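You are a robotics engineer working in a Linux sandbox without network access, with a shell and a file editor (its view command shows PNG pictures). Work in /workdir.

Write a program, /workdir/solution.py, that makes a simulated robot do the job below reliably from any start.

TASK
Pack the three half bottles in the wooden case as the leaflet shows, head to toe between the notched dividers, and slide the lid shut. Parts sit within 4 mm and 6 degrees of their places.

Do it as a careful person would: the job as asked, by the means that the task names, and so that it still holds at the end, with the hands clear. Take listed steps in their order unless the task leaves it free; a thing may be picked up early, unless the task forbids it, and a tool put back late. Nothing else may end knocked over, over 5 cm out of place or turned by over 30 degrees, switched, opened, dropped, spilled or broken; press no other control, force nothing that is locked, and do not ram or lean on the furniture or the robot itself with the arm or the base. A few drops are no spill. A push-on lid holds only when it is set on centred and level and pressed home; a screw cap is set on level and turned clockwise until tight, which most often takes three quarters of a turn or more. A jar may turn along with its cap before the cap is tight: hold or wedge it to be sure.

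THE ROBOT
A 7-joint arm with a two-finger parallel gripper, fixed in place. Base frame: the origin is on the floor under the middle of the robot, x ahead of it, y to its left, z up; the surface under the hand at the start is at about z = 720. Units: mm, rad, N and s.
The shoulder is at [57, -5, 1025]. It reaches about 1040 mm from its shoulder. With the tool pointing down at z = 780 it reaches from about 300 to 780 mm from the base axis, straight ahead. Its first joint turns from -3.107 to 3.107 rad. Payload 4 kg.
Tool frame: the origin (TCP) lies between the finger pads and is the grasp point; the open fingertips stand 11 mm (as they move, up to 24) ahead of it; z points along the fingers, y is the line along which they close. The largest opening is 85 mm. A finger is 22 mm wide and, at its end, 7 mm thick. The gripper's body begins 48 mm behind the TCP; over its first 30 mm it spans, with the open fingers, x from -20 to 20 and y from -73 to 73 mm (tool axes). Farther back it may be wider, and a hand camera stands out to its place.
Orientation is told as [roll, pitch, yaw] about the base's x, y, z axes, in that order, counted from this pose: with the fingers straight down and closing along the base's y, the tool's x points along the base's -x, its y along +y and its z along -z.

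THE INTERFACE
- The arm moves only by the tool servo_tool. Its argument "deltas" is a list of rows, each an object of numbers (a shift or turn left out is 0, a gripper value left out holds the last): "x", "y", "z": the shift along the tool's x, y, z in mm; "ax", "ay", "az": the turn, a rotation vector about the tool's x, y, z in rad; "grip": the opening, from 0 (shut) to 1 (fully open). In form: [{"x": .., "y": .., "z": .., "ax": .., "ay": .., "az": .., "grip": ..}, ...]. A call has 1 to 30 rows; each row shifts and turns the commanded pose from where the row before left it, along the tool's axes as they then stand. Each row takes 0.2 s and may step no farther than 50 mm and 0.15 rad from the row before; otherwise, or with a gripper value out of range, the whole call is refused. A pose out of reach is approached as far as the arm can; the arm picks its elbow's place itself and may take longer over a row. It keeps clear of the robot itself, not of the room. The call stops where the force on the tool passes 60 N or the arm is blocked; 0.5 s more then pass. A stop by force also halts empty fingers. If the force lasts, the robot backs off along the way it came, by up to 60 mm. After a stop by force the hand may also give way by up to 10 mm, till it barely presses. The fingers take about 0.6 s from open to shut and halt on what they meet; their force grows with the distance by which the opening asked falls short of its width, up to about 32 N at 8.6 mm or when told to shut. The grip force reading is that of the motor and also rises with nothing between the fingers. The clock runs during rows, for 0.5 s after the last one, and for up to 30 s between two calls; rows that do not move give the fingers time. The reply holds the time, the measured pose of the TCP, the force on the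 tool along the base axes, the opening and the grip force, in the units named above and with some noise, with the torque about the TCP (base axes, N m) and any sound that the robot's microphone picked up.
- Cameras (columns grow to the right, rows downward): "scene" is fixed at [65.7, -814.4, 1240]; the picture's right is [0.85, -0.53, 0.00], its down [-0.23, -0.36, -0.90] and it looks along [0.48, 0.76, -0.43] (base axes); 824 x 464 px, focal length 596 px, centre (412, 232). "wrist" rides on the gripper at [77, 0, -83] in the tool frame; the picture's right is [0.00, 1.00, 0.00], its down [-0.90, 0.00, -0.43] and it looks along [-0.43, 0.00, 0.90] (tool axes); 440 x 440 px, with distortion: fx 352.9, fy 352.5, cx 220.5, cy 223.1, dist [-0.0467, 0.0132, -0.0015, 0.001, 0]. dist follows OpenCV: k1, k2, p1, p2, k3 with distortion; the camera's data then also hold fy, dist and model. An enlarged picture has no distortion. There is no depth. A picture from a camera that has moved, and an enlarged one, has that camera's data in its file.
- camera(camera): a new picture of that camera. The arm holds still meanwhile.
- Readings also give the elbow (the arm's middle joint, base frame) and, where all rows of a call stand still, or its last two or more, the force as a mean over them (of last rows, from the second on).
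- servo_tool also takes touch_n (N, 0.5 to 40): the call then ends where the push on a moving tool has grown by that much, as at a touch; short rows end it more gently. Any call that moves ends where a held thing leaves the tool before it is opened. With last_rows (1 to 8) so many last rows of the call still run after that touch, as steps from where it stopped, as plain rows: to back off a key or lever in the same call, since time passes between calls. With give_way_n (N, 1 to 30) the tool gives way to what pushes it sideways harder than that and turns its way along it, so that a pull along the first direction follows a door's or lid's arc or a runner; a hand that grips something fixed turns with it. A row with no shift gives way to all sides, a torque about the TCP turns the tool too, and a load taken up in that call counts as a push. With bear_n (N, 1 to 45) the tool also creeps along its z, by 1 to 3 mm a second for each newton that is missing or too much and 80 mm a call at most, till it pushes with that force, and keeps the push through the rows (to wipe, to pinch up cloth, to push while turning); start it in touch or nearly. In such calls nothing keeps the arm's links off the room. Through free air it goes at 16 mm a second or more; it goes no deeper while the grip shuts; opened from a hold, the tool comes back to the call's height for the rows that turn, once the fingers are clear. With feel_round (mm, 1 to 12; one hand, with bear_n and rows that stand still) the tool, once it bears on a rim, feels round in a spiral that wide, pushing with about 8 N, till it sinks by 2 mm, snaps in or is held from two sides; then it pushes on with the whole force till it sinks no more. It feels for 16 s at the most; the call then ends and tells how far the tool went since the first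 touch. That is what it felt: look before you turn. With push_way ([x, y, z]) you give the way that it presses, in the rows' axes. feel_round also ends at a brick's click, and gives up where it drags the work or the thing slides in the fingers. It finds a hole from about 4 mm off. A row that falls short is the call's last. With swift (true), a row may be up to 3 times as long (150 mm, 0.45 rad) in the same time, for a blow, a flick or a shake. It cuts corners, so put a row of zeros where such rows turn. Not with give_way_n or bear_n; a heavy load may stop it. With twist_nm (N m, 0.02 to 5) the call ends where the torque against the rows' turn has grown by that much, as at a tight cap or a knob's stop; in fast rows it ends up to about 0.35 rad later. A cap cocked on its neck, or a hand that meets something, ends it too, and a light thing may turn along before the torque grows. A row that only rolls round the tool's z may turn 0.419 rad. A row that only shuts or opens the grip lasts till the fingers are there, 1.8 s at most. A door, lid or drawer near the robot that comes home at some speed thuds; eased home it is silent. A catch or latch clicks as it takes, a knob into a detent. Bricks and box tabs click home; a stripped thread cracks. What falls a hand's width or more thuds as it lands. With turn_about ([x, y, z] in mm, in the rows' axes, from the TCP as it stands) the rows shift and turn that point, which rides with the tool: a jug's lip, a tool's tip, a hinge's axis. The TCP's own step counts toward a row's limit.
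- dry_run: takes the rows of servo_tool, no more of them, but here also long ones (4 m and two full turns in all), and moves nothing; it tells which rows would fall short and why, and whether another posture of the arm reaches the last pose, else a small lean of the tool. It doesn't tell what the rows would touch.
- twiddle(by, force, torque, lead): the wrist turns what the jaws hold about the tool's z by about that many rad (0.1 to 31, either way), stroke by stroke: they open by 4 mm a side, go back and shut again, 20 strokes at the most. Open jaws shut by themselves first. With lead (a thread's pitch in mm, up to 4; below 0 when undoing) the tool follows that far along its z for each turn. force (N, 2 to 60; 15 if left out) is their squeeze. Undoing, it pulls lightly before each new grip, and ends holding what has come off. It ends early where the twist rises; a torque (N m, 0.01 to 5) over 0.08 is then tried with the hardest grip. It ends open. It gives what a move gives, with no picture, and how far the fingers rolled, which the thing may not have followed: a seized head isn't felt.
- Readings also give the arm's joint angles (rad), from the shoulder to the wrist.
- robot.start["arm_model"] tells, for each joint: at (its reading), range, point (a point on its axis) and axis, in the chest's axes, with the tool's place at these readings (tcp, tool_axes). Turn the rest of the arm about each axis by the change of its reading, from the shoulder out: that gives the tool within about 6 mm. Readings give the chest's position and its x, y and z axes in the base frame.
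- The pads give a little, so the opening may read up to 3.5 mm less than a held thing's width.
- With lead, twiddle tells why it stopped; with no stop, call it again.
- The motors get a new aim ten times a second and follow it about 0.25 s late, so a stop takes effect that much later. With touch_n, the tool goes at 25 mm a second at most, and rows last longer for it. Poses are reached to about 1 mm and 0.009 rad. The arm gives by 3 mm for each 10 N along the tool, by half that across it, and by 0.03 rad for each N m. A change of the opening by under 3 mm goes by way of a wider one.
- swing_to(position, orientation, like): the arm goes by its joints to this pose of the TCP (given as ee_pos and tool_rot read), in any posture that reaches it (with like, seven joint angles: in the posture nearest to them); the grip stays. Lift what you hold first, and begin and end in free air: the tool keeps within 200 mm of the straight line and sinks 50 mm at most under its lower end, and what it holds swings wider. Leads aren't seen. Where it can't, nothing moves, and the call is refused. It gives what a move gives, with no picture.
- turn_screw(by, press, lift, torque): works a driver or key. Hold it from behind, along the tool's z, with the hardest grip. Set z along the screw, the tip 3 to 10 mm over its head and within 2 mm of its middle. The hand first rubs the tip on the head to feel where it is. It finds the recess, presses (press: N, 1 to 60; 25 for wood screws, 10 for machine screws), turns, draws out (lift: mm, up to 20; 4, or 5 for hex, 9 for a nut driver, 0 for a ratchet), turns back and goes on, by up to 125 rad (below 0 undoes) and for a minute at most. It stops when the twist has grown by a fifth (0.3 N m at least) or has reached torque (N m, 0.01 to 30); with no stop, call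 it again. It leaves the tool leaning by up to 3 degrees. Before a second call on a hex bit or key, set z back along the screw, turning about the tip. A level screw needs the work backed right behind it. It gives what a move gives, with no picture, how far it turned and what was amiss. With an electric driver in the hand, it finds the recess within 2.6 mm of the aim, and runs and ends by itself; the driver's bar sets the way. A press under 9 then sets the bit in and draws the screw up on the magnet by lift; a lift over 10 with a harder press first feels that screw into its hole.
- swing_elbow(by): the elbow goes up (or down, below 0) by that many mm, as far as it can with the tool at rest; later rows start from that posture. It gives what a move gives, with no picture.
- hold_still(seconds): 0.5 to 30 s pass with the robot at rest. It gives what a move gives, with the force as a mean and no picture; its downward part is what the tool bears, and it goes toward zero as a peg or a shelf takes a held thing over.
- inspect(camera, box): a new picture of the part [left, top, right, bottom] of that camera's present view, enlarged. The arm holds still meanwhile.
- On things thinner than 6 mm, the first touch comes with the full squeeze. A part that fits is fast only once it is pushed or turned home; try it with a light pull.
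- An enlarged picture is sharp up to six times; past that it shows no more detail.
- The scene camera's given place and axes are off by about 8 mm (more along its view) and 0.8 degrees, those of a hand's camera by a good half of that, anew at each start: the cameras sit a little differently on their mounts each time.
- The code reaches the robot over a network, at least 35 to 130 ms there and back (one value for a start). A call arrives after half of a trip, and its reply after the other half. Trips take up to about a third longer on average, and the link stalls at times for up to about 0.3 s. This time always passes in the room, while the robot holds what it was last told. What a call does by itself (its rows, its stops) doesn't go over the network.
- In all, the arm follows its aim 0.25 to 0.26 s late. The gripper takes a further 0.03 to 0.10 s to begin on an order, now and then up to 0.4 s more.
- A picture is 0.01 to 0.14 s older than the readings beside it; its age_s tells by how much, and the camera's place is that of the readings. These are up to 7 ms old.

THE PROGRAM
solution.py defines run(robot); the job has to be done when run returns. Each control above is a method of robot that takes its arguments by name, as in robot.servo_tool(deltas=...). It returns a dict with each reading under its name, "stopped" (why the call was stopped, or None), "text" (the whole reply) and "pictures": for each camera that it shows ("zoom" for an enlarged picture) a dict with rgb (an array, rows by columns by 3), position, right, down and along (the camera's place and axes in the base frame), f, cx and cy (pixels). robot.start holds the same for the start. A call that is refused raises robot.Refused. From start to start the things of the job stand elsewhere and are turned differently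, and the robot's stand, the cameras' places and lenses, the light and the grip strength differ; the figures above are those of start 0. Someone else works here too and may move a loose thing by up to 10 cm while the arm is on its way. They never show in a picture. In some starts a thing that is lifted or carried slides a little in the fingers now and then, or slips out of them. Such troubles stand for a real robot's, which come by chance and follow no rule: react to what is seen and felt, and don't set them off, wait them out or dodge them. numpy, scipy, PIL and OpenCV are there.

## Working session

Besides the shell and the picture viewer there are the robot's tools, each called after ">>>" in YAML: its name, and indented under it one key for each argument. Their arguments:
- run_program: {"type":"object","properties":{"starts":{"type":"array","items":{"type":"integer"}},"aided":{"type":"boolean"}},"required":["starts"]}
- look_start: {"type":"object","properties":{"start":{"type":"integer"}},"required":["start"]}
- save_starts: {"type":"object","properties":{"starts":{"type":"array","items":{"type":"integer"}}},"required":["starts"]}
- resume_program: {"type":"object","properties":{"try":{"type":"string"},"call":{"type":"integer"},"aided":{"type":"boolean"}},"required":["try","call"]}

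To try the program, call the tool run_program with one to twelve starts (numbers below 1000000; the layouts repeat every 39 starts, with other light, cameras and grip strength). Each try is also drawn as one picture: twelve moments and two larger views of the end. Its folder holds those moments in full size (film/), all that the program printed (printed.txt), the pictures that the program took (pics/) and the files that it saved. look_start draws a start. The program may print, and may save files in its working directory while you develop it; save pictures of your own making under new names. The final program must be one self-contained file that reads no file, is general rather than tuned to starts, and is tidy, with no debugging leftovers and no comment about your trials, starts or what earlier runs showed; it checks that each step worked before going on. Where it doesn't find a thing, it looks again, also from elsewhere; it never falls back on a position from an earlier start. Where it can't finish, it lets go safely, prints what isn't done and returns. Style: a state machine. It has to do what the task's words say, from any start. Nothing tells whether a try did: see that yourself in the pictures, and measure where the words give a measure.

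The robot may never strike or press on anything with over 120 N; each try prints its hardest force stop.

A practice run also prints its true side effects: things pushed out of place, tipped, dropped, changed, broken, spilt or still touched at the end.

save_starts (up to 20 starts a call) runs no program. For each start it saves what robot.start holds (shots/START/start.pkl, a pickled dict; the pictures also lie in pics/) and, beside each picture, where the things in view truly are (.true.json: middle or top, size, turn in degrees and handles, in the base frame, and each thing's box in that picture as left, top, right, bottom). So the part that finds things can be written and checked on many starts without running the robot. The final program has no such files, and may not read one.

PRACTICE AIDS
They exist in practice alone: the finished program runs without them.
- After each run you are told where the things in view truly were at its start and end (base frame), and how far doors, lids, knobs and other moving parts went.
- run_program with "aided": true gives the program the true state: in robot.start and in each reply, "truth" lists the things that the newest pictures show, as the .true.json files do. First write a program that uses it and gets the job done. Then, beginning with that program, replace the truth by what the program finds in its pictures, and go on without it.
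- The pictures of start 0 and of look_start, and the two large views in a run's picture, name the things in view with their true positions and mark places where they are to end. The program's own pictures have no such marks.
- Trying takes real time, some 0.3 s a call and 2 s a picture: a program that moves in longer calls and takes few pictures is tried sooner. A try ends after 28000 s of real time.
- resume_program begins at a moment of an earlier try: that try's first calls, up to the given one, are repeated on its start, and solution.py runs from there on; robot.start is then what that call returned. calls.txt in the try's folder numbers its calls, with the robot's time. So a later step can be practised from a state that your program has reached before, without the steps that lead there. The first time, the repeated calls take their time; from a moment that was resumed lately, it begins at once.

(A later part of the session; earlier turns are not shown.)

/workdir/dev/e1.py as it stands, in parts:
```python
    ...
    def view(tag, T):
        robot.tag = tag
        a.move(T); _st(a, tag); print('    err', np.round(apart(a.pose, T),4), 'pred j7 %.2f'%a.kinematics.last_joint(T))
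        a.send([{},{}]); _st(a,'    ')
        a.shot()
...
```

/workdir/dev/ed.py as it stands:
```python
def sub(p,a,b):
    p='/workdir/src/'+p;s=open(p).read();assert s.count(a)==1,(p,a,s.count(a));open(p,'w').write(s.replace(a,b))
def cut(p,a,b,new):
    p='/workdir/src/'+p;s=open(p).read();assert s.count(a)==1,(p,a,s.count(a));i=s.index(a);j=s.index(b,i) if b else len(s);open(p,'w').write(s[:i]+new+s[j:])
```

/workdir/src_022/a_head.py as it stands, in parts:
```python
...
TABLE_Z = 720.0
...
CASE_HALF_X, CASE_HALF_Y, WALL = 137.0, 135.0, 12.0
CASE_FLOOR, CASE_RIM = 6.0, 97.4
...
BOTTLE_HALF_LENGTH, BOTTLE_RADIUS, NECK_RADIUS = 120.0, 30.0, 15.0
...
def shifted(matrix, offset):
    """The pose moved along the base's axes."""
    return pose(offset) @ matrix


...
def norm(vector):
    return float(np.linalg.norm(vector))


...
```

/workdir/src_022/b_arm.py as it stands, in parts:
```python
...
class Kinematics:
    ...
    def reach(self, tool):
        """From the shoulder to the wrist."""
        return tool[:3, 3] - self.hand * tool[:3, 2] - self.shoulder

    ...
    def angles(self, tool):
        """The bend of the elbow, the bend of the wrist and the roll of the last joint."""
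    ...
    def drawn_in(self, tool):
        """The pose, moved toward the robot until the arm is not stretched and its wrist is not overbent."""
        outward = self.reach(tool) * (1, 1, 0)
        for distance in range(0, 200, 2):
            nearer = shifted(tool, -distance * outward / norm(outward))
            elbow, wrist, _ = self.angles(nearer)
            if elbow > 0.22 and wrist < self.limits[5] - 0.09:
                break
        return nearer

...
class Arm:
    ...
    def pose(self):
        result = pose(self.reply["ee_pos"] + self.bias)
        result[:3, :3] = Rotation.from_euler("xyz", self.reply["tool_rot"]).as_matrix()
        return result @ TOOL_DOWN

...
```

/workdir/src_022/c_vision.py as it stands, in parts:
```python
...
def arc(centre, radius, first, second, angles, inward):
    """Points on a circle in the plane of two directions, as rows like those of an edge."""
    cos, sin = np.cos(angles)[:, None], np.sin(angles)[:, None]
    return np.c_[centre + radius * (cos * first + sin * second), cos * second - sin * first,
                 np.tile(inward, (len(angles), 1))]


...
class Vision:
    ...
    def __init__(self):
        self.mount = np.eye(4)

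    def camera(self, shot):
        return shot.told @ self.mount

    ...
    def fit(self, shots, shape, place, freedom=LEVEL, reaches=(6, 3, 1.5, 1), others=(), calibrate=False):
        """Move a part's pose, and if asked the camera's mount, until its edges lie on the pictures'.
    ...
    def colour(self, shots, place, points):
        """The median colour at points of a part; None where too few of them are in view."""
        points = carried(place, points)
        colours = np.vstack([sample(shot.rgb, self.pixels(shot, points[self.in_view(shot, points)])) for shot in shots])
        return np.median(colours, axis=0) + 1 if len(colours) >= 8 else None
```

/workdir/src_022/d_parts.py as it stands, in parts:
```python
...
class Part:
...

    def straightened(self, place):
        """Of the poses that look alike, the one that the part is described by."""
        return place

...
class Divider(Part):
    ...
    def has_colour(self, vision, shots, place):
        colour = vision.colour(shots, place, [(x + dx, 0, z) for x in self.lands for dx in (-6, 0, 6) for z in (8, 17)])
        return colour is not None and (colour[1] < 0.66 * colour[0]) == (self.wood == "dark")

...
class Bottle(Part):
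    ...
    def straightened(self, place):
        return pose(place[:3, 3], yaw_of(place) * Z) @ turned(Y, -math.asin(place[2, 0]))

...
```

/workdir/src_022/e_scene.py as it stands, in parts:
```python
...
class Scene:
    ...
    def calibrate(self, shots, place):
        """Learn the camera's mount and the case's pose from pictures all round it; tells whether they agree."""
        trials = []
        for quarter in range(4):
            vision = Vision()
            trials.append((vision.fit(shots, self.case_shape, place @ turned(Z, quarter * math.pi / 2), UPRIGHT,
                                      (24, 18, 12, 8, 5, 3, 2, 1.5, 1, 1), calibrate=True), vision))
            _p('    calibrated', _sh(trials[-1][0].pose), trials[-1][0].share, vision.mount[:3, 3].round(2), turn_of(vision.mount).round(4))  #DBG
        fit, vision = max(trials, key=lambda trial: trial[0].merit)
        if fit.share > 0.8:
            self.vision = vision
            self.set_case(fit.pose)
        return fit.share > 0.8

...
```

```bash
cd /workdir && sed -n 1,270p src/g_machine.py
```

```text
# ---------------------------------------------------------------- the job

class Packer:
    """The state machine: each state is a method that returns the next state."""

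    TRAVEL_Z = TABLE_Z + 200.0
    NEUTRAL = tool_pose((450, 0, TABLE_Z + 330), -math.pi)
    MOST_SETBACKS, MOST_MOVES, MOST_MOVES_FOR_LABEL = 10, 26, 14

    def __init__(self, robot):
        self.arm, self.scene = Arm(robot), Scene()
        self.part = None  # the part that is being dealt with
        self.hindered = None  # the bottle that it is moved out of the way of
        self.way = None
        self.hold = None  # its pose in the tool's frame while it is held
        self.origin = None  # its pose when it was gripped

    def run(self):
        state = State.SURVEY
        state = _resume(self) or state  #DBG
        while state is not State.DONE:
            _mark(self, state)  #DBG
            try:
                state = getattr(self, state.name.lower())()
            except Setback as setback:
                print(f"{state.name.lower()}, {self.part.name if self.part else 'case'}: {setback}")
                _p('!!', setback)  #DBG
                if self.part:
                    self.part.setbacks += 1
                hopeless = self.part is None or self.part.setbacks > self.MOST_SETBACKS + 3
                state = State.FINISH if hopeless else State.RECOVER

    # ------------------------------------------------------------ looking

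    def travel(self, goal, exact=True):
        """Take the empty hand to a pose, with the elbow up."""
        if self.arm.is_twisted():
            self.fly(self.NEUTRAL, exact=False)
            self.arm.untwist()
        self.fly(goal, exact)

    def fly(self, goal, exact):
        """Go to a pose, passing above everything on the table."""
        start = self.arm.pose
        over = [self.arm.kinematics.drawn_in(shifted(end, (self.TRAVEL_Z - end[2, 3]) * Z))
                for end in (start, goal) if end[2, 3] < self.TRAVEL_Z - 15]
        self.arm.move(*over if apart(start, goal)[0] > 60 else (), goal, exact=exact)

    def viewpoint(self, target, distance, tilt, heading=-math.pi):
        """The tool's pose to see a point from, or None; it tilts outward or inward as far as the reach asks."""
        outward = np.cross(target - self.arm.kinematics.shoulder, Z)
        for extra in sorted(np.arange(-8, 16) * 0.05, key=abs):
            tool = tool_pose((0, 0, 0), heading, extra * outward / norm(outward) - tilt * Y)
            tool = shifted(tool, target - carried(tool @ CAMERA_ON_TOOL, distance * np.array([0, -0.13, 1])))
            if self.arm.kinematics.margin(tool) > 0.1:
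                return tool
        return None

    def look(self, *views):
        """Pictures from those of the views that are within reach."""
        shots = []
        for tool in (self.viewpoint(*view) for view in views):
            if tool is not None:
                self.travel(tool, exact=False)
                shots.append(self.arm.shot())
        if not shots:
            raise Setback("no view of the place is within reach")
        return shots

    def look_round(self, target, distance):
        return self.look((target, distance, 0.15, -1.5 * math.pi), (target, distance, 0.7), (target, distance, 0.2),
                         (target, distance, 0.15, -0.5 * math.pi))

    def look_over_table(self, shift=0.0):
        return self.look(*((np.array([610 - shift, y + 2 * shift, TABLE_Z + 40]), 480, 0.35) for y in (-270, 50, 370)))

    def look_at_case(self):
        """Two pictures of the case, whose pose is measured anew; if it was moved, it is searched for."""
        scene = self.scene
        for _ in range(2):
            middle = carried(scene.case, (CASE_RIM - 20) * Z)
            shots = self.look((middle + 55 * Y, 335, 0.35), (middle - 55 * Y, 335, 0.35))
            if scene.track_case(shots):
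                return shots
            if not (scene.retrace_case(shots) or scene.retrace_case(self.look_over_table())):
                break
        raise Setback("the case is not to be seen")

    def sight_divider(self, freedom):
        """Measure in one picture how the held divider sits in the fingers and where the case is."""
        part, shot = self.part, self.arm.shot()
        fit = self.scene.fit([shot], part, shot.tool @ self.hold, freedom, (4, 2, 1, 0.7))
        if fit.share > 0.6 and fit.weakest > 0.5:
            self.hold = inverse(shot.tool) @ fit.pose
        part.pose = shot.tool @ self.hold
        if not self.scene.track_case([shot], (0, 1)):
            raise Setback("the case is not where it was")

    # ------------------------------------------------------------ handling

    def tool_for(self, place):
        """The tool's pose at which the held part has a pose."""
        return place @ inverse(self.hold)

    def lift(self):
        """Raise the held part until it can pass over the case."""
        arm = self.arm
        start = arm.pose
        arm.move(shifted(start, 25 * Z), step=6)
        arm.move(arm.kinematics.drawn_in(shifted(start, self.part.lift_from(start @ self.hold) * Z)), step=25)

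    def bring_over(self, goal):
        self.arm.move(self.arm.kinematics.drawn_in(shifted(self.tool_for(goal), self.part.lift_from(goal) * Z)),
                      step=30, turn=0.12)

    def set_down(self, goal):
        """Lower the held part to a pose until something bears it, and let go."""
        arm, tool = self.arm, self.tool_for(goal)
        middle = self.hold[:3, 3]
        touched = False
        if arm.pose[2, 3] > tool[2, 3] + 20:
            arm.settle(shifted(tool, (arm.pose - tool)[2, 3] * Z), middle, 0.9)
            touched = arm.feel(shifted(tool, 12 * Z), 5, 4.0)
        if touched and arm.pose[2, 3] > tool[2, 3] + 25:
            raise Setback("it met something on the way down")
        if not touched:
            arm.settle(shifted(tool, 12 * Z), middle)
            if not arm.feel(shifted(tool, -22 * Z), 5, 1.0):
                raise Setback("nothing bears it")
        _p('    at', _d(goal, arm.pose @ self.hold))  #DBG
        self.let_go()

    def forget_hold(self):
        """Take the part to be where the hand last had it."""
        part, place = self.part, self.arm.pose @ self.hold
        part.pose, self.hold = part.straightened(place), None
        if isinstance(part, Bottle):
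            part.roll = wrapped(part.roll + turn_of(inverse(part.pose) @ place)[0])

    def let_go(self):
        arm = self.arm
        arm.grip(self.way.grasp.release)
        self.forget_hold()
        arm.feel(backed(arm.pose, 25), 15, 5.0)
        arm.move(backed(arm.pose, 70), exact=False)
        arm.grip(85)

    # ------------------------------------------------------------ states

    def survey(self):
        """Look over the table, find the case, learn the camera's mount from views all round it, and find the parts."""
        scene = self.scene
        for shift in (0, 50, -50):
            overview = self.look_over_table(shift)
            found = scene.spot_case(overview)
            if found is not None:
                middle = carried(found.pose, CASE_RIM * Z)
                shots = self.look((middle, 330, 0.15, -1.5 * math.pi), (middle + 70 * Y, 380, 0.3), (middle, 310, 0.7),
                                  (middle - 70 * Y, 380, 0.3), (middle, 330, 0.15, -0.5 * math.pi))
                if scene.calibrate(overview + shots, found.pose) or scene.calibrate(shots, found.pose):
                    break
        else:
            raise Setback("it is not to be seen")
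        for part in scene.parts:
            fit = scene.spot_level(overview, part)
            part.pose = part.home = fit and fit.pose
        # A closer look at the rack shows the labels, and whatever the overview has missed there.
        seen = [bottle.pose[:3, 3] for bottle in scene.bottles if bottle.pose is not None]
        shots = self.look((np.mean(seen, axis=0), 320, 0.35)) if seen else overview
        for bottle in scene.bottles:
            fit = bottle.pose is not None and scene.identify(shots, bottle, [bottle.pose]) or scene.spot_level(shots, bottle)
            if fit:
                scene.set_part(shots, bottle, fit.pose)
                bottle.home = bottle.pose
        return State.CHOOSE

    def choose(self):
        """Go on with the next part; but first look for any that has not been seen yet."""
        waiting = [part for part in self.scene.parts if not part.packed]
        self.part = min(waiting, key=lambda part: part.pose is not None, default=None)
        self.hindered = None
        return State.FIND if self.part else State.FINISH

    def find(self):
        """Look for the part where it was, if that was on its stand."""
        scene, part = self.scene, self.part
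        if part.pose is None or abs(part.pose[2, 3] - part.rest_height) > 6 or part.pose[2, 2] < 0.99:
            return State.SEARCH
        shots = self.look((part.pose[:3, 3], *part.view))
        level = pose((*part.pose[:2, 3], part.rest_height), yaw_of(part.pose) * Z)
        fit = scene.identify(shots, part, [level])
        if fit is None or fit.share < part.least_share + 0.05 or apart(fit.pose, level)[0] > 8:
            return State.SEARCH
        scene.set_part(shots, part, fit.pose)
        return State.PLAN

    def search(self):
        """Look for the part from several sides: around where it was, then all over the table."""
        scene, part, last = self.scene, self.part, self.part.pose
        targets = [np.array([x, y, TABLE_Z + 60]) for y in (350, 50, -250, 600, -500) for x in (470, 690)]
        if last is not None:
            targets = sorted([np.r_[last[:2, 3], TABLE_Z + 60], *targets], key=lambda target: norm(target - last[:3, 3]))
        for target in targets:
            shots = self.look_round(target, 380)
            if last is not None and norm((target - last[:3, 3])[:2]) < 170:
                fit = scene.spot_near(shots, part, pose(target, yaw_of(last) * Z))
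            else:
                fit = scene.spot_level(shots, part) or scene.spot_fallen(shots, part)
            if fit and norm((fit.pose[:3, 3] - target)[:2]) > 40:
                shots = self.look_round(fit.pose[:3, 3], 350)
                fit = scene.identify(shots, part, [fit.pose], FREE)
            if fit:
                break
        else:
            part.setbacks += self.MOST_SETBACKS // 2
            raise Setback("it is not to be seen")
        scene.set_part(shots, part, fit.pose)
        for other in scene.parts:
            if other is not part and not other.packed and other.pose is not None and apart(other.pose, part.pose)[0] < 200:
                fit = scene.identify(shots, other, [other.pose], FREE)
                if fit and apart(fit.pose, other.pose)[0] > 3:
                    other.pose = fit.pose
        if last is None:
            part.home = part.pose
        return State.CHOOSE if last is None else State.PLAN

    def plan(self):
        """Choose a way to the part's seat, or to a place from which it can go on."""
        scene, part = self.scene, self.part
        if scene.is_seated(part) and self.hindered is None and (not isinstance(part, Bottle) or abs(part.roll) < 0.09
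                                                               or part.moves >= self.MOST_MOVES_FOR_LABEL):
            part.packed = True
            scene.set_case(scene.case)
            return State.PRESS_HOME if isinstance(part, Divider) and not part.lower else State.CHOOSE
        if part.moves >= self.MOST_MOVES:
            return State.FINISH
        choose_way = {Divider: self.plan_divider, Bottle: self.plan_bottle, Lid: self.plan_lid}[type(part)]
        for tight in (False, True):
            state = choose_way(Planner(self.arm.kinematics, scene, part, tight))
            if state:
                return state
        raise Setback("there is no room to grip it")

    def plan_divider(self, planner):
        """A fallen divider goes across a corner of the case, from there onto its end wall, and then into its slots."""
        part = self.part
        self.way = planner.into_slots() or planner.onto_end_wall(part.pose, part.pinches(part.pose)) or planner.across_corner()
        return self.way and State.PICK

    def plan_lid(self, planner):
        self.way = planner.into_grooves()
        return self.way and State.PICK

    def plan_bottle(self, planner):
        """A bottle is rolled until its label will end on top; a neighbour that leaves no room for that is moved."""
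        scene, part = self.scene, self.part
        if self.hindered:
            cradles = scene.free_cradles(part, self.hindered)
            if any(apart(part.pose, cradle)[0] < 10 for cradle in cradles):
                return State.CHOOSE
            self.way = planner.into_cradle(cradles)
        else:
            anyhow = planner.label_anyhow(part.pose)
            self.way = planner.label_up() if part.moves < self.MOST_MOVES_FOR_LABEL else anyhow
            if scene.is_seated(part):
                self.way = planner.in_place(-part.roll) or self.way
            elif anyhow and scene.is_cradled(part) and (self.way is None or self.way.cost > anyhow.cost + 0.8):
                self.way = planner.in_place(planner.label_error(anyhow)) or self.way
```

```bash
cd /workdir && sed -n 270,520p src/g_machine.py
```

```text
                self.way = planner.in_place(planner.label_error(anyhow)) or self.way
            self.way = self.way or planner.into_cradle(scene.free_cradles(part, part))
            for other in scene.bottles if self.way is None else ():
                near = min(apart(other.pose, place)[0] for place in (part.pose, scene.seat(part))) < 100
                if other is not part and near and scene.free_cradles(other, part) and other.moves < self.MOST_MOVES_FOR_LABEL:
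                    self.part, self.hindered, other.packed = other, part, False
                    return State.FIND
            self.way = self.way or anyhow
        return self.way and State.PICK

    def pick(self):
        """Make sure that the part is still there, go round it gently and shut the fingers."""
        arm, part, grasp = self.arm, self.part, self.way.grasp
        _p('    way', self.way.state.name, 'cost %.2f' % self.way.cost, grasp.tool[:3, 3].round(1), 'z', self.way.pick[:3, 2].round(2), self.way.put[:3, 2].round(2), 'to', _sh(self.way.goal))  #DBG
        part.misses.append(self.way.pick)
        self.travel(arm.kinematics.drawn_in(shifted(backed(self.way.pick, 45), 65 * Z)))
        arm.grip(grasp.opening)
        level = part.pose[2, 2] > 0.9999
        fit = self.scene.fit([arm.shot()], part, part.pose, LEVEL if level else FREE, (3, 1.5, 1))
        if fit.seen > 20 and fit.share < 0.4:
            raise Setback("it has moved")
        if level and fit.share > 0.6 and apart(fit.pose, part.pose)[0] < 3:
            part.pose = between(part.pose, fit.pose, 0.6)
        tool = part.pose @ grasp.approach
        arm.move(backed(tool, 45), backed(tool, 22), step=10, touch_n=8)
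        arm.settle(backed(tool, 22), slack=0.9)
        if not arm.feel(tool, 4):
            arm.settle(tool, slack=1.2)
        elif apart(arm.pose, tool)[0] > 4:
            raise Setback("the fingers met something")
        else:
            arm.feel(backed(arm.pose, 2), 15)
        part.moves += 1
        self.origin = part.pose
        miss = inverse(arm.pose) @ tool
        arm.clasp(grasp.width)
        part.misses.pop()
        # The pads centre the part and square it; what else the hand is off by stays.
        self.hold = pose(miss[:3, 3] * (1, 0, 1), turn_of(miss) * Y) @ inverse(grasp.tool)
        arm.shot()  #DBG
        return State.CARRY

    def carry(self):
        arm, part, goal = self.arm, self.part, self.way.goal
        if self.way.state is State.ROLL_BOTTLE or isinstance(part, Lid) and self.scene.lid_depth(self.origin):
            return self.way.state
        self.lift()
        if isinstance(part, Bottle) and arm.opening < arm.held_width - 1.0:
            raise Setback("it has slid toward the fingertips")
        if not isinstance(part, Lid):
            self.bring_over(goal)
        return self.way.state

    def slot_divider(self):
        """Level the divider on the case's sides, line it up over its slots and lower it, giving way to the sides."""
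        arm, scene, part = self.arm, self.scene, self.part
        rest = inverse(scene.case) @ self.way.goal
        drop = CASE_RIM + DIVIDER_HALF_HEIGHT - rest[2, 3]
        self.sight_divider((1,))
        # Pressed on both walls, it turns back from any slide in the fingers, and its height there is known.
        on_rim = scene.case @ shifted(rest, drop * Z - math.copysign(14, rest[0, 3]) * X)
        arm.settle(shifted(self.tool_for(on_rim), (arm.pose - self.tool_for(on_rim))[2, 3] * Z), slack=0.9)
        if not arm.feel(shifted(self.tool_for(on_rim), -12 * Z), 7, 1.5):
            raise Setback("the case's sides do not bear it")
        _p('    levelled', _d(on_rim, arm.pose @ self.hold))  #DBG
        sunk = (arm.pose - self.tool_for(on_rim))[2, 3]
        if sunk > 11:
            raise Setback("it hangs askew")
        self.hold = inverse(arm.pose) @ shifted(arm.pose @ self.hold, -sunk * Z)
        arm.move(shifted(self.tool_for(scene.case @ rest), (drop + 6) * Z), step=8)
        self.sight_divider((0, 1))
        tool = self.tool_for(scene.case @ rest)
        # A rub at the end far from the fingers would pivot the divider and jam it, so it keeps to the near end.
        near = (tool @ self.hold)[:3, 0] * np.sign(self.hold[0, 0])
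        entry = shifted(tool, (drop + 3) * Z + 0.3 * near + part.nudge)
        arm.settle(entry, carried(self.hold, -DIVIDER_HALF_HEIGHT * Z))
        start = arm.pose
        touched = arm.feel(shifted(start, -11 * Z), 4, 1.0, 1.5)
        stuck = abs(arm.load()[1] @ arm.pose[:3, 1]) > 0.14 or touched and arm.pose[2, 3] > entry[2, 3] - 6
        pushed, rubs = (arm.pose - start)[:3, 3] @ near, 0
        for depth in (16, 34, drop + 3):
            aim = shifted(entry, max(0.4, pushed) * near - depth * Z)
            while not stuck and arm.feel(aim, 4, 2.0, 1.5) and apart(arm.pose, tool)[0] > 12:
                rubs += 1
                stuck = rubs > 2
        _p('    entry off %.1f pushed %.1f rubs %d' % ((start - entry)[:3, 3] @ near, pushed, rubs))  #DBG
        if stuck:
            part.nudge = 0.5 * part.nudge + np.clip(pushed, -0.6, 0.6) * near
            raise Setback("it does not go down the slots")
        arm.shot()  #DBG
        self.let_go()
        part.pose = scene.seat(part)
        return State.CHECK

    def roll_bottle(self):
        """Turn the bottle about its axis, with its weight just taken off what it lies in."""
        start = self.arm.pose @ self.hold
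        turn = turn_of(inverse(self.origin) @ self.way.goal)[0]
        angles = np.linspace(0, turn, 1 + math.ceil(abs(turn) / 0.05))
        self.arm.move(*(shifted(self.tool_for(start @ turned(X, angle)), 3 * Z) for angle in angles), step=5)
        self.arm.move(self.tool_for(start @ turned(X, turn)), step=5)
        self.let_go()
        return State.CHECK if self.scene.is_seated(self.part) else State.FIND

    def seat_bottle(self):
        self.set_down(self.way.goal)
        return State.CHECK

    def slide_lid(self):
        """Feel for the grooves from above, as the lid's nose hangs low by an unknown amount, then push it home."""
        arm, lid = self.arm, self.part

        def at(depth, height=0.7):
            return self.tool_for(self.scene.case @ lid.in_grooves(depth, height))

        entered = self.scene.lid_depth(self.origin)
        if entered is None:
            arm.move(at(-12, CASE_RIM - GROOVE_LOW + lid.droop), step=25, turn=0.1)
            if arm.opening > arm.held_width + 0.3:
                raise Setback("it hangs askew")
            arm.move(at(-12, 50), step=15)
            if arm.feel(at(-12, 11), 3, 4.0):
                raise Setback("it met something in front of the case")
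            for height in np.arange(11, -3, -1.5):
                arm.settle(at(-4, height), carried(self.hold, -LID_HALF_X * X))
                if not arm.feel(at(14, height), 2.5, 1.0):
                    break
                arm.feel(at(-4, height), 20)
            else:
                raise Setback("it does not enter the grooves")
            _p('    entered at', height)  #DBG
            arm.feel(at(30), 4, 1.0, 2.0)
            entered = 30
        force = 5
        for depth in (depth for depth in (80, 160, lid.HOME_DEPTH - 10) if depth > entered):
            while arm.feel(at(depth), force, 4.0, 1.5) and force < 11:
                force += 2
        arm.feel(at(lid.HOME_DEPTH + 5), force, 1.0, 1.5)
        _p('    at', _d(self.scene.seat(lid), arm.pose @ self.hold))  #DBG
        self.let_go()
        return State.CHECK

    def set_aside(self):
        self.set_down(self.way.goal)
        return State.CHOOSE if self.hindered else State.FIND

    def check(self):
        """Look whether the part is in its seat, and whether the bottles that were packed still are."""
        scene, part = self.scene, self.part
        shots = self.look_at_case()
        for other in scene.bottles if isinstance(part, Bottle) else ():
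            if other.packed:
                fit = scene.identify(shots, other, [other.pose])
                other.pose = fit.pose if fit else other.pose
                other.packed = fit is not None and scene.is_seated(other)
        if isinstance(part, Lid):
            fit = scene.fit(shots, part, scene.seat(part), (0,), (6, 3, 2, 1))
            fit = fit if fit.weakest > 0.5 else None
        else:
            fit = scene.identify(shots, part, [scene.seat(part)], (0, 1, 2, 4, 5))
        if fit is None:
            return State.FIND
        scene.set_part(shots, part, fit.pose)
        return State.PLAN

    def press_home(self):
        """Press an upper divider down near each end with the shut fingers, since the lid has to pass over it."""
        arm, part, seat = self.arm, self.part, self.scene.seat(self.part)
        part.packed = False
        arm.grip(0)
        heading = yaw_of(seat) + math.pi * round((heading_of(arm.pose) - yaw_of(seat)) / math.pi)
        heights = []
        for along in (-75, 75, -75, 75):
            top = carried(seat, (along, 0, DIVIDER_HALF_HEIGHT))
            tools = [backed(tool_pose(top + 11 * abs(math.sin(pitch)) * Z, heading, pitch * seat[:3, 1]), tip_reach(0))
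                     for pitch in (0, -0.2, 0.2)]
            tool = max(tools, key=lambda tool: min(arm.kinematics.margin(tool), 0.2))
            arm.move(shifted(tool, 40 * Z), shifted(tool, 14 * Z), step=30)
            arm.feel(shifted(tool, -5 * Z), 8 + 3 * len(heights), 1.0)
            heights.append(arm.pose[2, 3] - tool[2, 3])
            _p('    pressed', round(heights[-1], 1))  #DBG
            arm.move(shifted(tool, 40 * Z), step=20)
            if len(heights) > 1 and max(heights[-2:]) < 1.2:
                part.packed = True
                break
        arm.grip(85)
        if part.packed:
            return State.CHOOSE
        part.pose = shifted(seat, max(5.0, np.mean(heights[-2:])) * Z)
        return State.PLAN

    def recover(self):
        """Free the hand and draw it back, then look at the case and for the part."""
        arm, part = self.arm, self.part
        arm.shot()  #DBG
        if arm.held_width:
            return State.PUT_BACK
        if self.hold is not None:
            self.forget_hold()
        elif self.way and arm.opening < self.way.grasp.opening - 2:
            arm.grip(self.way.grasp.opening)
        if arm.pose[2, 3] < self.TRAVEL_Z:
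            arm.feel(backed(arm.pose, 70), 15, 5.0)
        arm.grip(85)
        return State.CHECK if part.setbacks <= self.MOST_SETBACKS else State.FINISH

    def put_back(self):
        """Set the held part down to grip it anew: the lid or an upright divider on the case, else where it was taken."""
        arm, scene, part, grasp = self.arm, self.scene, self.part, self.way.grasp
        if isinstance(part, Lid) and scene.lid_depth(arm.pose @ self.hold):
            self.let_go()
            return State.CHECK
        arm.feel(shifted(arm.pose, part.lift_from(arm.pose @ self.hold) * Z), 25, 4.0, 8.0)
        goal = self.origin
        if isinstance(part, Lid):
            goal = scene.case @ pose((30, 0, CASE_RIM))
        elif isinstance(part, Divider) and grasp.width == part.THICK:
            self.look_at_case()
            way = Planner(arm.kinematics, scene, part).onto_end_wall(self.origin, [grasp])
            goal = way.goal if way else goal
        self.bring_over(goal)
        try:
            self.set_down(goal)
        except Setback:
            if not arm.held_width:
                raise
            arm.feel(shifted(arm.pose, -100 * Z), 5, 4.0)
            self.let_go()
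        return State.CHECK if part.setbacks <= self.MOST_SETBACKS else State.FINISH

    def finish(self):
        """Leave the hand open and clear, and tell what is left undone."""
        arm = self.arm
        with contextlib.suppress(Setback):
            if arm.held_width:
                arm.feel(shifted(arm.pose, -150 * Z), 5, 4.0)
                self.let_go()
            arm.feel(shifted(arm.pose, max(0.0, self.TRAVEL_Z + 40 - arm.pose[2, 3]) * Z), 20, 5.0)
        undone = [part.name for part in self.scene.parts if not part.packed]
        print(f"Not packed: {', '.join(undone)}." if undone else "The case is packed and shut.")
        return State.DONE


def run(robot):
    robot = _Log(robot)  #DBG
    Packer(robot).run()
```

```bash
cd /workdir && cat dev/log.py dev/drop.py dev/mk.sh dev/fin.sh dev/ed.py dev/dl.sh dev/lib.py; cat /tmp/c2.py; ls; ls tries 2>/dev/null | tail -15
```

```text
# ---- development log
import pickle as _pk, atexit as _ax, os as _os, time as _tm
class _Log:
    def __init__(s, robot):
        s._r = robot; s.start = robot.start; s.Refused = robot.Refused; s.calls = []; s.tag = ''; s.n = 0
        if _RESUME:
            s.first = _pk.load(open('/workdir/runs/%s/first.pkl' % _RESUME[0], 'rb')); s.now = robot.start; s.start = s.first; s.n = _RESUME[1]
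        _pk.dump(dict(s.start), open('first.pkl', 'wb'))
        s.f = open('calls.pkl', 'wb')
    def __getattr__(s, n):
        f = getattr(s._r, n)
        def g(**k):
            r = f(**k); s.n += 1
            rec = {a: b for a, b in r.items() if a != 'pictures'}
            rec['pics'] = {c: {a: b for a, b in p.items()} for c, p in r.get('pictures', {}).items()}
            if rec['pics']: _p('      picture, call', s.n)
            _pk.dump((n, s.tag, k, rec, s.n), s.f); s.f.flush()
            return r
        return g
    def save(s): pass
def _sh(T): return '%s yaw %.2f tilt %s' % (T[:3,3].round(1), math.degrees(yaw_of(T)), np.degrees(T[2,:2]).round(1))
def _d(A, B):
    D = inverse(A) @ B
    return '%s %s' % (D[:3,3].round(1), np.degrees(turn_of(D)).round(1))
_DBG = open('dbg.txt', 'w', buffering=1)
def _p(*a): print(*a, file=_DBG)
def _st(arm, tag=''):
    r = arm.reply
    _p(tag, arm.robot.n, 't', r['time'], arm.pose[:3,3].round(1), r['tool_rot'], 'F', r['wrist_force'], 'T', r['torque'], 'w', r['width'], r['grip_force'], 'q', np.round(r['joint angles'],1), (r['stopped'] or '')[:70])
_T0 = _tm.time()
def _mark(m, state):
    r = m.arm.robot; r.tag = state.name + ' ' + (m.part.name if m.part else '')
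    _p('==', state.name, m.part.name if m.part else '', 'call', r.n, 't', m.arm.reply['time'], 'real %.0f cpu %.0f' % (_tm.time() - _T0, _tm.process_time()))
    _os.makedirs('states', exist_ok=True)
    sc = m.scene
    _pk.dump(dict(state=state.name, case=sc.case, mount=sc.vision.mount, part=sc.parts.index(m.part) if m.part else None, hold=m.hold,
                  parts=[{k: v for k, v in p.__dict__.items() if k in ('name', 'pose', 'home', 'packed', 'moves', 'setbacks', 'roll', 'label')} for p in sc.parts]), open('states/%d_%s.pkl' % (r.n, state.name), 'wb'))
def _resume(m):
    if not _RESUME: return None
    import glob
    d = _pk.load(open(sorted(glob.glob('/workdir/runs/%s/states/%d_*.pkl' % _RESUME[:2]), key=_os.path.getmtime)[0], 'rb'))
    sc = m.scene; sc.case = d['case']; sc.vision.mount = d['mount']
    for p, e in zip(sc.parts, d['parts']): p.__dict__.update(e)
    m.part = sc.parts[d['part']] if d['part'] is not None else None
    m.arm.reply = m.arm.robot.now
    if 'width' not in m.arm.reply: m.arm.send([{}])
    return State[d['state']]
np.set_printoptions(suppress=True, linewidth=200)
def _zoom(m, point, half=110):
    p = m.arm.robot.start['pictures']['scene']; d = np.asarray(point) - p['position']
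    u, v = (p['f'] * (d @ p[a]) / (d @ p['along']) + p[c] for a, c in (('right', 'cx'), ('down', 'cy')))
    m.arm.robot.inspect(camera='scene', box=[int(max(0, u - half)), int(max(0, v - half * 0.56)), int(min(824, u + half)), int(min(464, v + half * 0.56))])
# dev only: lets parts fall on purpose, to practise the recovery
import random as _rd
_carry0, _send0 = Packer.carry, Arm.send
_RNG = _rd.Random()
_DROP_P = 0.45
def _carry(self):
    self.arm.drop_in = None
    if not getattr(self.part, 'tried', 0) and self.way.state is not State.ROLL_BOTTLE:
        self.part.tried = 1
        if _RNG.random() < _DROP_P:
            self.arm.drop_in = _RNG.randint(7, 17) if _RNG.random() < 0.5 else _RNG.randint(18, 42)
    return _carry0(self)
def _send(self, rows, **options):
    n = getattr(self, 'drop_in', None)
    if n is None or options or not self.held_width:
        self.drop_in = None
        return _send0(self, rows, **options)
    if len(rows) <= n:
        self.drop_in = n - len(rows)
        return _send0(self, rows)
    self.drop_in = None
    w, self.held_width = self.held_width, 0.0
    _send0(self, rows[:n] + [dict(rows[n], grip=(w + 14) / 85)] + rows[n + 1:n + 3] + [{}])
    raise Setback('(test drop)')
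Packer.carry, Arm.send = _carry, _send
#!/bin/bash
# mk.sh [try call] [extra.py]
cd /workdir
R=None; if [ -n "$2" ]; then R="('$1', $2)"; X=$3; else X=$1; fi
(cat src/*.py dev/log.py; echo "_RESUME = $R"; [ -n "$X" ] && cat $X) > solution.py; python3 -m py_compile solution.py
#!/bin/bash
# fin.sh : the clean build
cd /workdir
cat src/*.py | grep -v '#DBG$' > solution.py; python3 -m py_compile solution.py && python3 -m pyflakes solution.py 2>/dev/null; wc -l solution.py
def sub(p,a,b):
    p='/workdir/src/'+p;s=open(p).read();assert s.count(a)==1,(p,a,s.count(a));open(p,'w').write(s.replace(a,b))
def cut(p,a,b,new):
    p='/workdir/src/'+p;s=open(p).read();assert s.count(a)==1,(p,a,s.count(a));i=s.index(a);j=s.index(b,i) if b else len(s);open(p,'w').write(s[:i]+new+s[j:])
#!/bin/bash
# dl.sh run : compact debug log
d=/workdir/runs/$1; [ -d $d ] || d=$(ls -d /workdir/runs/$1* | tail -1)
sed -n '/== CHOOSE\|== FIND\|== PICK\|== CARRY\|== SET\|== SLIDE\|== CHECK/,$p' $d/dbg.txt | sed -e 's/ q \[[^]]*\]//' -e 's/^ *//' -e 's/stopped in row \([0-9]*\): the force.*/TOUCH \1/' -e 's/  */ /g' -e 's/tilt \[0\. 0\.\] //' | grep -v "^picture\|== CHOOSE" | cut -c1-170
import glob,pickle,sys
for _f in sorted(glob.glob('/workdir/src/*.py')):
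    exec(compile(open(_f).read(),_f,'exec'))
def load(f):
    d=pickle.load(open(f,'rb'));s=Shot(d['pic']);s.opening=d.get('width',85.0);return s
def draw(v,shot,shape,place,sc=2,im=None,others=(),reach=1.0):
    if im is None: im=cv2.resize(shot.rgb.astype(np.uint8)[:,:,::-1],None,fx=sc,fy=sc,interpolation=cv2.INTER_CUBIC)
    pts,found,n,w,_=v.match_edges(shot,shape,place,reach,others)
    at=v.pixels(shot,carried(place,pts))
    for a,f,k in zip(at,found,w):
        ok=k>0 and norm(a-f)<1
        cv2.circle(im,tuple(int(round(t*8)) for t in (a+0.5)*sc-0.5),8,(0,255,0) if ok else (255,0,255),-1,cv2.LINE_AA,3)
    return im
def tile(ims,cols,f='/tmp/a.png'):
    ims=list(ims)+[np.zeros_like(ims[0])]*(-len(ims)%cols)
    cv2.imwrite(f,np.vstack([np.hstack(ims[i:i+cols]) for i in range(0,len(ims),cols)]))
def show(T): return '%s yaw %.2f tilt %s'%(T[:3,3].round(2),math.degrees(yaw_of(T)),np.degrees(T[2,:2]).round(2))
np.set_printoptions(suppress=True,linewidth=170)
def runlog(d):
    start,calls=pickle.load(open(d+'/log.pkl','rb'));out=[];w=start['width'];truth={}
    for n,tag,k,rec in calls:
        w=rec.get('width',w)
        for t in rec.get('truth') or []: truth.setdefault((t['name'],t['tilt']),t)
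        for c,p in rec['pics'].items():
            if k.get('camera')=='wrist':
                s=Shot(p);s.opening=w;s.tag=tag;s.pic=p;s.truth=rec.get('truth');out.append(s)
    return start,calls,out,truth
def ortho(v,s,T,ru,rv,res,grid=10):
    a=np.arange(ru[0],ru[1],res);b=np.arange(rv[0],rv[1],res)
    A,B=np.meshgrid(a,b);uv=v.pixels(s,carried(T,np.dstack([A,B,0*A]))).astype(np.float32)
    im=cv2.remap(s.rgb.astype(np.uint8),uv[...,0],uv[...,1],cv2.INTER_CUBIC)[:,:,::-1].copy()
    for t in np.arange(np.ceil(ru[0]/grid)*grid,ru[1],grid):
        k=int(round((t-ru[0])/res));im[::6,min(k,len(a)-1)]=(255,255,0);cv2.putText(im,'%g'%t,(k+2,12),0,0.35,(0,255,0))
    for t in np.arange(np.ceil(rv[0]/grid)*grid,rv[1],grid):
        k=int(round((t-rv[0])/res));im[min(k,len(b)-1),::6]=(255,255,0);cv2.putText(im,'%g'%t,(2,k-2),0,0.35,(0,255,0))
    return im
def calls_of(d):
    out=[]
    with open(sorted(glob.glob('/workdir/runs/%s*'%d))[0]+'/calls.pkl','rb') as f:
        while True:
            try: out.append(pickle.load(f))
            except EOFError: return out
def shots_of(d):
    out={};w=85.0
    for n,tag,k,rec,i in calls_of(d):
        w=rec.get('width',w)
        for c,p in rec['pics'].items():
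            s=Shot(p);s.opening=w;s.tag=tag;s.truth=rec.get('truth');out[i]=s
    return out
def state_of(d,i):
    return pickle.load(open(sorted(glob.glob('/workdir/runs/%s*'%d))[0]+'/states/%d.pkl'%i,'rb'))
def bgr(s,sc=1.0): return cv2.resize(s.rgb.astype(np.uint8)[:,:,::-1],None,fx=sc,fy=sc,interpolation=cv2.INTER_CUBIC)

_p=_st=_mark=lambda *a: None
_sh=_d=lambda *a: ''
def states_of(run):
    fs=glob.glob(sorted(glob.glob('/workdir/runs/%s*'%run))[0]+'/states/*')
    import os
    return sorted((int(f.split('/')[-1].split('_')[0]),os.path.getmtime(f),f) for f in fs)
def scene_at(run,i):
    d=pickle.load(open([f for n,_,f in states_of(run) if n<=i][-1],'rb'))
    sc=Scene();sc.case=d['case'];sc.vision.mount=d['mount']
    for p,e in zip(sc.parts,d['parts']): p.__dict__.update(e)
    return sc,(sc.parts[d['part']] if d['part'] is not None else None),d
exec(open('/workdir/dev/lib.py').read())
R=pickle.load(open('/tmp/col.pkl','rb'));W={}
rim=[(x,s*131.5,CASE_RIM) for x in range(-120,121,20) for s in (-1,1)]
for run in sorted({r[1] for r in R}):
    S=shots_of(run);st=states_of(run);n,_,f=st[1];D=pickle.load(open(f,'rb'));v=Vision();v.mount=D['mount']
    W[run]=v.colour([S[i] for i in S if i<=n][3:8],D['case'],rim)
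C=np.array(list(W.values()));print('wood R',np.percentile(C[:,0],[0,50,100]),'g/r',np.percentile(C[:,1]/C[:,0],[0,5,50,95,100]).round(2),'b/r',np.percentile(C[:,2]/C[:,0],[0,5,50,95,100]).round(2))
for k in ('rose','red ','whit','dark','pale'):
  for j in (4,):
    C=np.array([r[j]/W[r[1]] for r in R if r[0]==k and r[j] is not None])
    print(k,j,len(C),'R',np.percentile(C[:,0],[0,5,50,100]).round(2),'g/r',np.percentile(C[:,1]/C[:,0],[0,5,50,95,100]).round(2),'b/r',np.percentile(C[:,2]/C[:,0],[0,5,50,95,100]).round(2),'b/g',np.percentile(C[:,2]/C[:,1],[0,5,50,95,100]).round(2))
C=np.array([(r[5][1]/r[5][0])/(r[4][1]/r[4][0]) for r in R if r[0]=='rose']);print(np.percentile(C,[0,5,50,95,100]).round(2))
for r in sorted([r for r in R if r[0]=='dark'],key=lambda r:-r[4][1]/r[4][0])[:6]: print(r[:5],W[r[1]])
for r in sorted([r for r in R if r[0]=='pale'],key=lambda r:r[4][1]/r[4][0])[:6]: print(r[:5],W[r[1]])
__pycache__
dev
pics
runs
shots
solution.py
src
src_017
src_022
start0
```

```bash
cd /workdir && cat /tmp/c.py; ls runs | tail -14
```

```text
exec(open('/workdir/dev/lib.py').read())
import os,re
capsule = np.vstack([arc(x * X, NECK_RADIUS, Z, Y, np.linspace(-0.7, 0.7, 5), X)[:, :3] for x in np.linspace(72, 114, 8)])
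body = np.vstack([arc(x * X, 30, Z, Y, np.linspace(-0.7, 0.7, 5), X)[:, :3] for x in np.r_[np.linspace(-110, -78, 6),14,20,25]])
R=[];ims=[]
for d in sorted(glob.glob('runs/019*')+glob.glob('runs/020*')+glob.glob('runs/022*')):
    run=os.path.basename(d)
    if len(glob.glob(d+'*'))>1 and sorted(glob.glob(d+'*'))[0]!=d: continue
    S=shots_of(run);st=states_of(run)
    for (n0,_,f0),(n,_,f) in zip(st,st[1:]):
        if not f.endswith('PLAN.pkl') or n==n0: continue
        D=pickle.load(open(f,'rb'));p=D['parts'][D['part']]
        v=Vision();v.mount=D['mount']
        ids=[i for i in S if n0<i<=n][-4:]
        if not ids: continue
        if 'bottle' in p['name']:
            c=v.colour([S[i] for i in ids],p['pose'],capsule);b=v.colour([S[i] for i in ids],p['pose'],body)
            R.append((p['name'][:4],run,n,f0.split('_')[-1][:-4],c,b))
        elif 'divider' in p['name']:
            q=Divider(p['name'].split()[1],p['name'].startswith('lower'))
            c=v.colour([S[i] for i in ids],p['pose'],[(x + dx, 0, z) for x in q.lands for dx in (-6, 0, 6) for z in (8, 17)])
            R.append((p['name'].split()[1],run,n,f0.split('_')[-1][:-4],c,c))
pickle.dump(R,open('/tmp/col.pkl','wb'))
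for k in ('rose','red ','whit','dark','pale'):
  for j in (4,5):
    C=np.array([r[j] for r in R if r[0]==k and r[j] is not None])
    print(k,j,len(C),'R',np.percentile(C[:,0],[0,5,50,100]).round(),'g/r',np.percentile(C[:,1]/C[:,0],[0,5,50,95,100]).round(2),'b/r',np.percentile(C[:,2]/C[:,0],[0,5,50,95,100]).round(2),'b/g',np.percentile(C[:,2]/C[:,1],[0,5,50,95,100]).round(2))
S=shots_of('022_start107');sc,part,d=scene_at('022_start107',113)
for ids in ([91],[111,113],[115]): print(ids,sc.vision.colour([S[i] for i in ids],part.pose if ids[0]>100 else part.home,capsule))
tile([bgr(S[i],1.3) for i in (91,113,115)],3)
020_start7
021_start27
022_start100
022_start105
022_start107
022_start117
022_start119
022_start124
022_start125
022_start127
022_start129
022_start136
022_start137
022_start143
```

```bash
cd /workdir && cat > /tmp/e.py <<'EOF'
exec(open('/workdir/dev/ed.py').read())
# 1 colours
sub('c_vision.py','''        self.mount = np.eye(4)

    def camera''','''        self.mount = np.eye(4)
        self.wood = np.ones(3)  # the case's colour, against which others are told apart in any light

    def camera''')
sub('c_vision.py','''        """The median colour at points of a part; None where too few of them are in view."""''',
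'''        """The median colour at points of a part, divided by the wood's; None where too few of them are in view."""''')
sub('c_vision.py','''        return np.median(colours, axis=0) + 1 if len(colours) >= 8 else None''',
'''        return (np.median(colours, axis=0) + 1) / self.wood if len(colours) >= 8 else None''')
sub('d_parts.py','''(colour[1] < 0.66 * colour[0])''','''(colour[1] < 0.76 * colour[0])''')
cut('d_parts.py','''        capsule = np.vstack([arc(''','''    def straightened(self, place):
        return pose(''','''        """Red and white wine are told by their capsules; rose has a silver one over a pink body."""
        capsule, body = (vision.colour(shots, place, np.vstack([arc(x * X, radius, Z, Y, np.linspace(-0.7, 0.7, 5), X)[:, :3]
                                                                for x in stations]))
                         for stations, radius in ((range(72, 115, 6), NECK_RADIUS), (range(-110, -77, 4), BOTTLE_RADIUS)))
        if capsule is None:
            return False
        red, green, blue = capsule
        if green < 0.55 * red:
            return self.wine == "red"
        if blue < 0.75 * green:
            return self.wine == "white"
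        return self.wine == "rose" and blue > 1.05 * green and (body is None or body[1] / body[0] < 0.85 * green / red)

''')
sub('e_scene.py','''            self.vision = vision
''','''            rim = [(x, s * (CASE_HALF_Y - 3.5), CASE_RIM) for x in range(-120, 121, 20) for s in (-1, 1)]
            self.vision, vision.wood = vision, vision.colour(shots, fit.pose, rim)
''')
# 3 drawn_in
sub('b_arm.py','''        outward = self.reach(tool) * (1, 1, 0)
        for distance in range(0, 200, 2):
            nearer = shifted(tool, -distance * outward / norm(outward))
            elbow, wrist, _ = self.angles(nearer)
            if elbow > 0.22 and wrist < self.limits[5] - 0.09:
''','''        outward = self.reach(tool) * (1, 1, 0)
        caution = np.interp(tool[2, 3], (TABLE_Z + 110, TABLE_Z + 170), (0, 1))
        for distance in range(0, 200, 2):
            nearer = shifted(tool, -distance * outward / norm(outward))
            elbow, wrist, _ = self.angles(nearer)
            if elbow > 0.22 + 0.18 * caution and wrist < self.limits[5] - 0.09 - 0.06 * caution:
''')
EOF
python3 /tmp/e.py; grep -n "drawn_in" src/*.py; dev/dl.sh 022_start136 | grep -n -B12 -A3 "fell short" | head -60
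```

```text
src/b_arm.py:85:    def drawn_in(self, tool):
src/b_arm.py:151:        return [*map(arm.drawn_in, poses[:-1]), poses[-1]]
src/g_machine.py:47:        over = [self.arm.kinematics.drawn_in(shifted(end, (self.TRAVEL_Z - end[2, 3]) * Z))
src/g_machine.py:112:        arm.move(arm.kinematics.drawn_in(shifted(start, self.part.lift_from(start @ self.hold) * Z)), step=25)
src/g_machine.py:115:        self.arm.move(self.arm.kinematics.drawn_in(shifted(self.tool_for(goal), self.part.lift_from(goal) * Z)),
src/g_machine.py:285:        self.travel(arm.kinematics.drawn_in(shifted(backed(self.way.pick, 45), 65 * Z)))
175-send 123 t 290.9 [700.2 337.1 790.7] [0.408, -0.18, -1.653] F [0.5, 0.0, 0.9] T [0.0, 0.0, -0.04] w 69.4 0.0 
176-settle 0 [-1.2 -0.2 -0.2] [-4. 1. 1.]
177-send 124 t 291.7 [699.2 337.7 790.9] [0.41, -0.18, -1.653] F [0.2, 0.3, 0.1] T [0.0, 0.02, -0.03] w 69.4 0.2 
178-settle 1 [-0.2 -0.8 -0.4] [-4. 3. 0.]
179-send 125 t 294.7 [708.2 331.4 770.3] [0.408, -0.18, -1.653] F [0.3, 0.5, -0.5] T [0.01, 0.01, 0.01] w 69.4 0.1 
180-settle 0 [-0.8 1.1 0.3] [-4. 1. 1.]
181-send 126 t 296.3 [707.3 331.7 770.1] [0.406, -0.18, -1.651] F [-2.3, -0.4, 0.2] T [0.05, 0.02, 0.0] w 60.0 38.4 
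182-== CARRY white bottle call 127 t 296.3 real 638 cpu 56
183-send 128 t 298.4 [707. 331.9 795.1] [0.406, -0.18, -1.651] F [0.2, 0.5, -7.1] T [0.07, 0.0, -0.01] w 60.0 38.6 
184-send 129 t 300.7 [708.5 331.7 884. ] [0.406, -0.18, -1.651] F [-0.7, 0.2, -5.9] T [0.07, 0.02, 0.0] w 60.0 38.9 
185-send 130 t 306.6 [593.4 319.1 889.5] [0.265, -0.187, 2.508] F [-0.7, -0.1, -6.7] T [-0.01, -0.03, 0.03] w 60.0 38.8 
186-send 131 t 307.7 [592.2 318.2 889.6] [0.267, -0.185, 2.48] F [0.2, 0.0, -7.3] T [-0.06, -0.02, 0.01] w 60.0 38.7 
187:!! the arm fell short: out of reach
188-== RECOVER white bottle call 131 t 307.7 real 651 cpu 56
189-== PUT_BACK white bottle call 132 t 307.7 real 652 cpu 56
190-send 133 t 310.1 [588.2 316. 917.8] [0.26, -0.182, 2.482] F [-0.1, 0.7, -7.0] T [-0.05, -0.04, 0.0] w 60.0 38.8 
191-send 134 t 312.8 [611.8 306.1 907.2] [0.316, -0.18, -2.96] F [0.1, -0.3, -5.7] T [0.04, -0.05, 0.02] w 60.0 38.9 
192:!! the arm fell short: out of reach
193-== RECOVER white bottle call 134 t 312.8 real 659 cpu 56
194-== PUT_BACK white bottle call 135 t 312.8 real 660 cpu 56
195-send 136 t 315.4 [604.6 301.4 933.7] [0.316, -0.181, -2.96] F [-0.6, -0.3, -7.1] T [0.03, -0.02, -0.02] w 60.0 39.0 
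```

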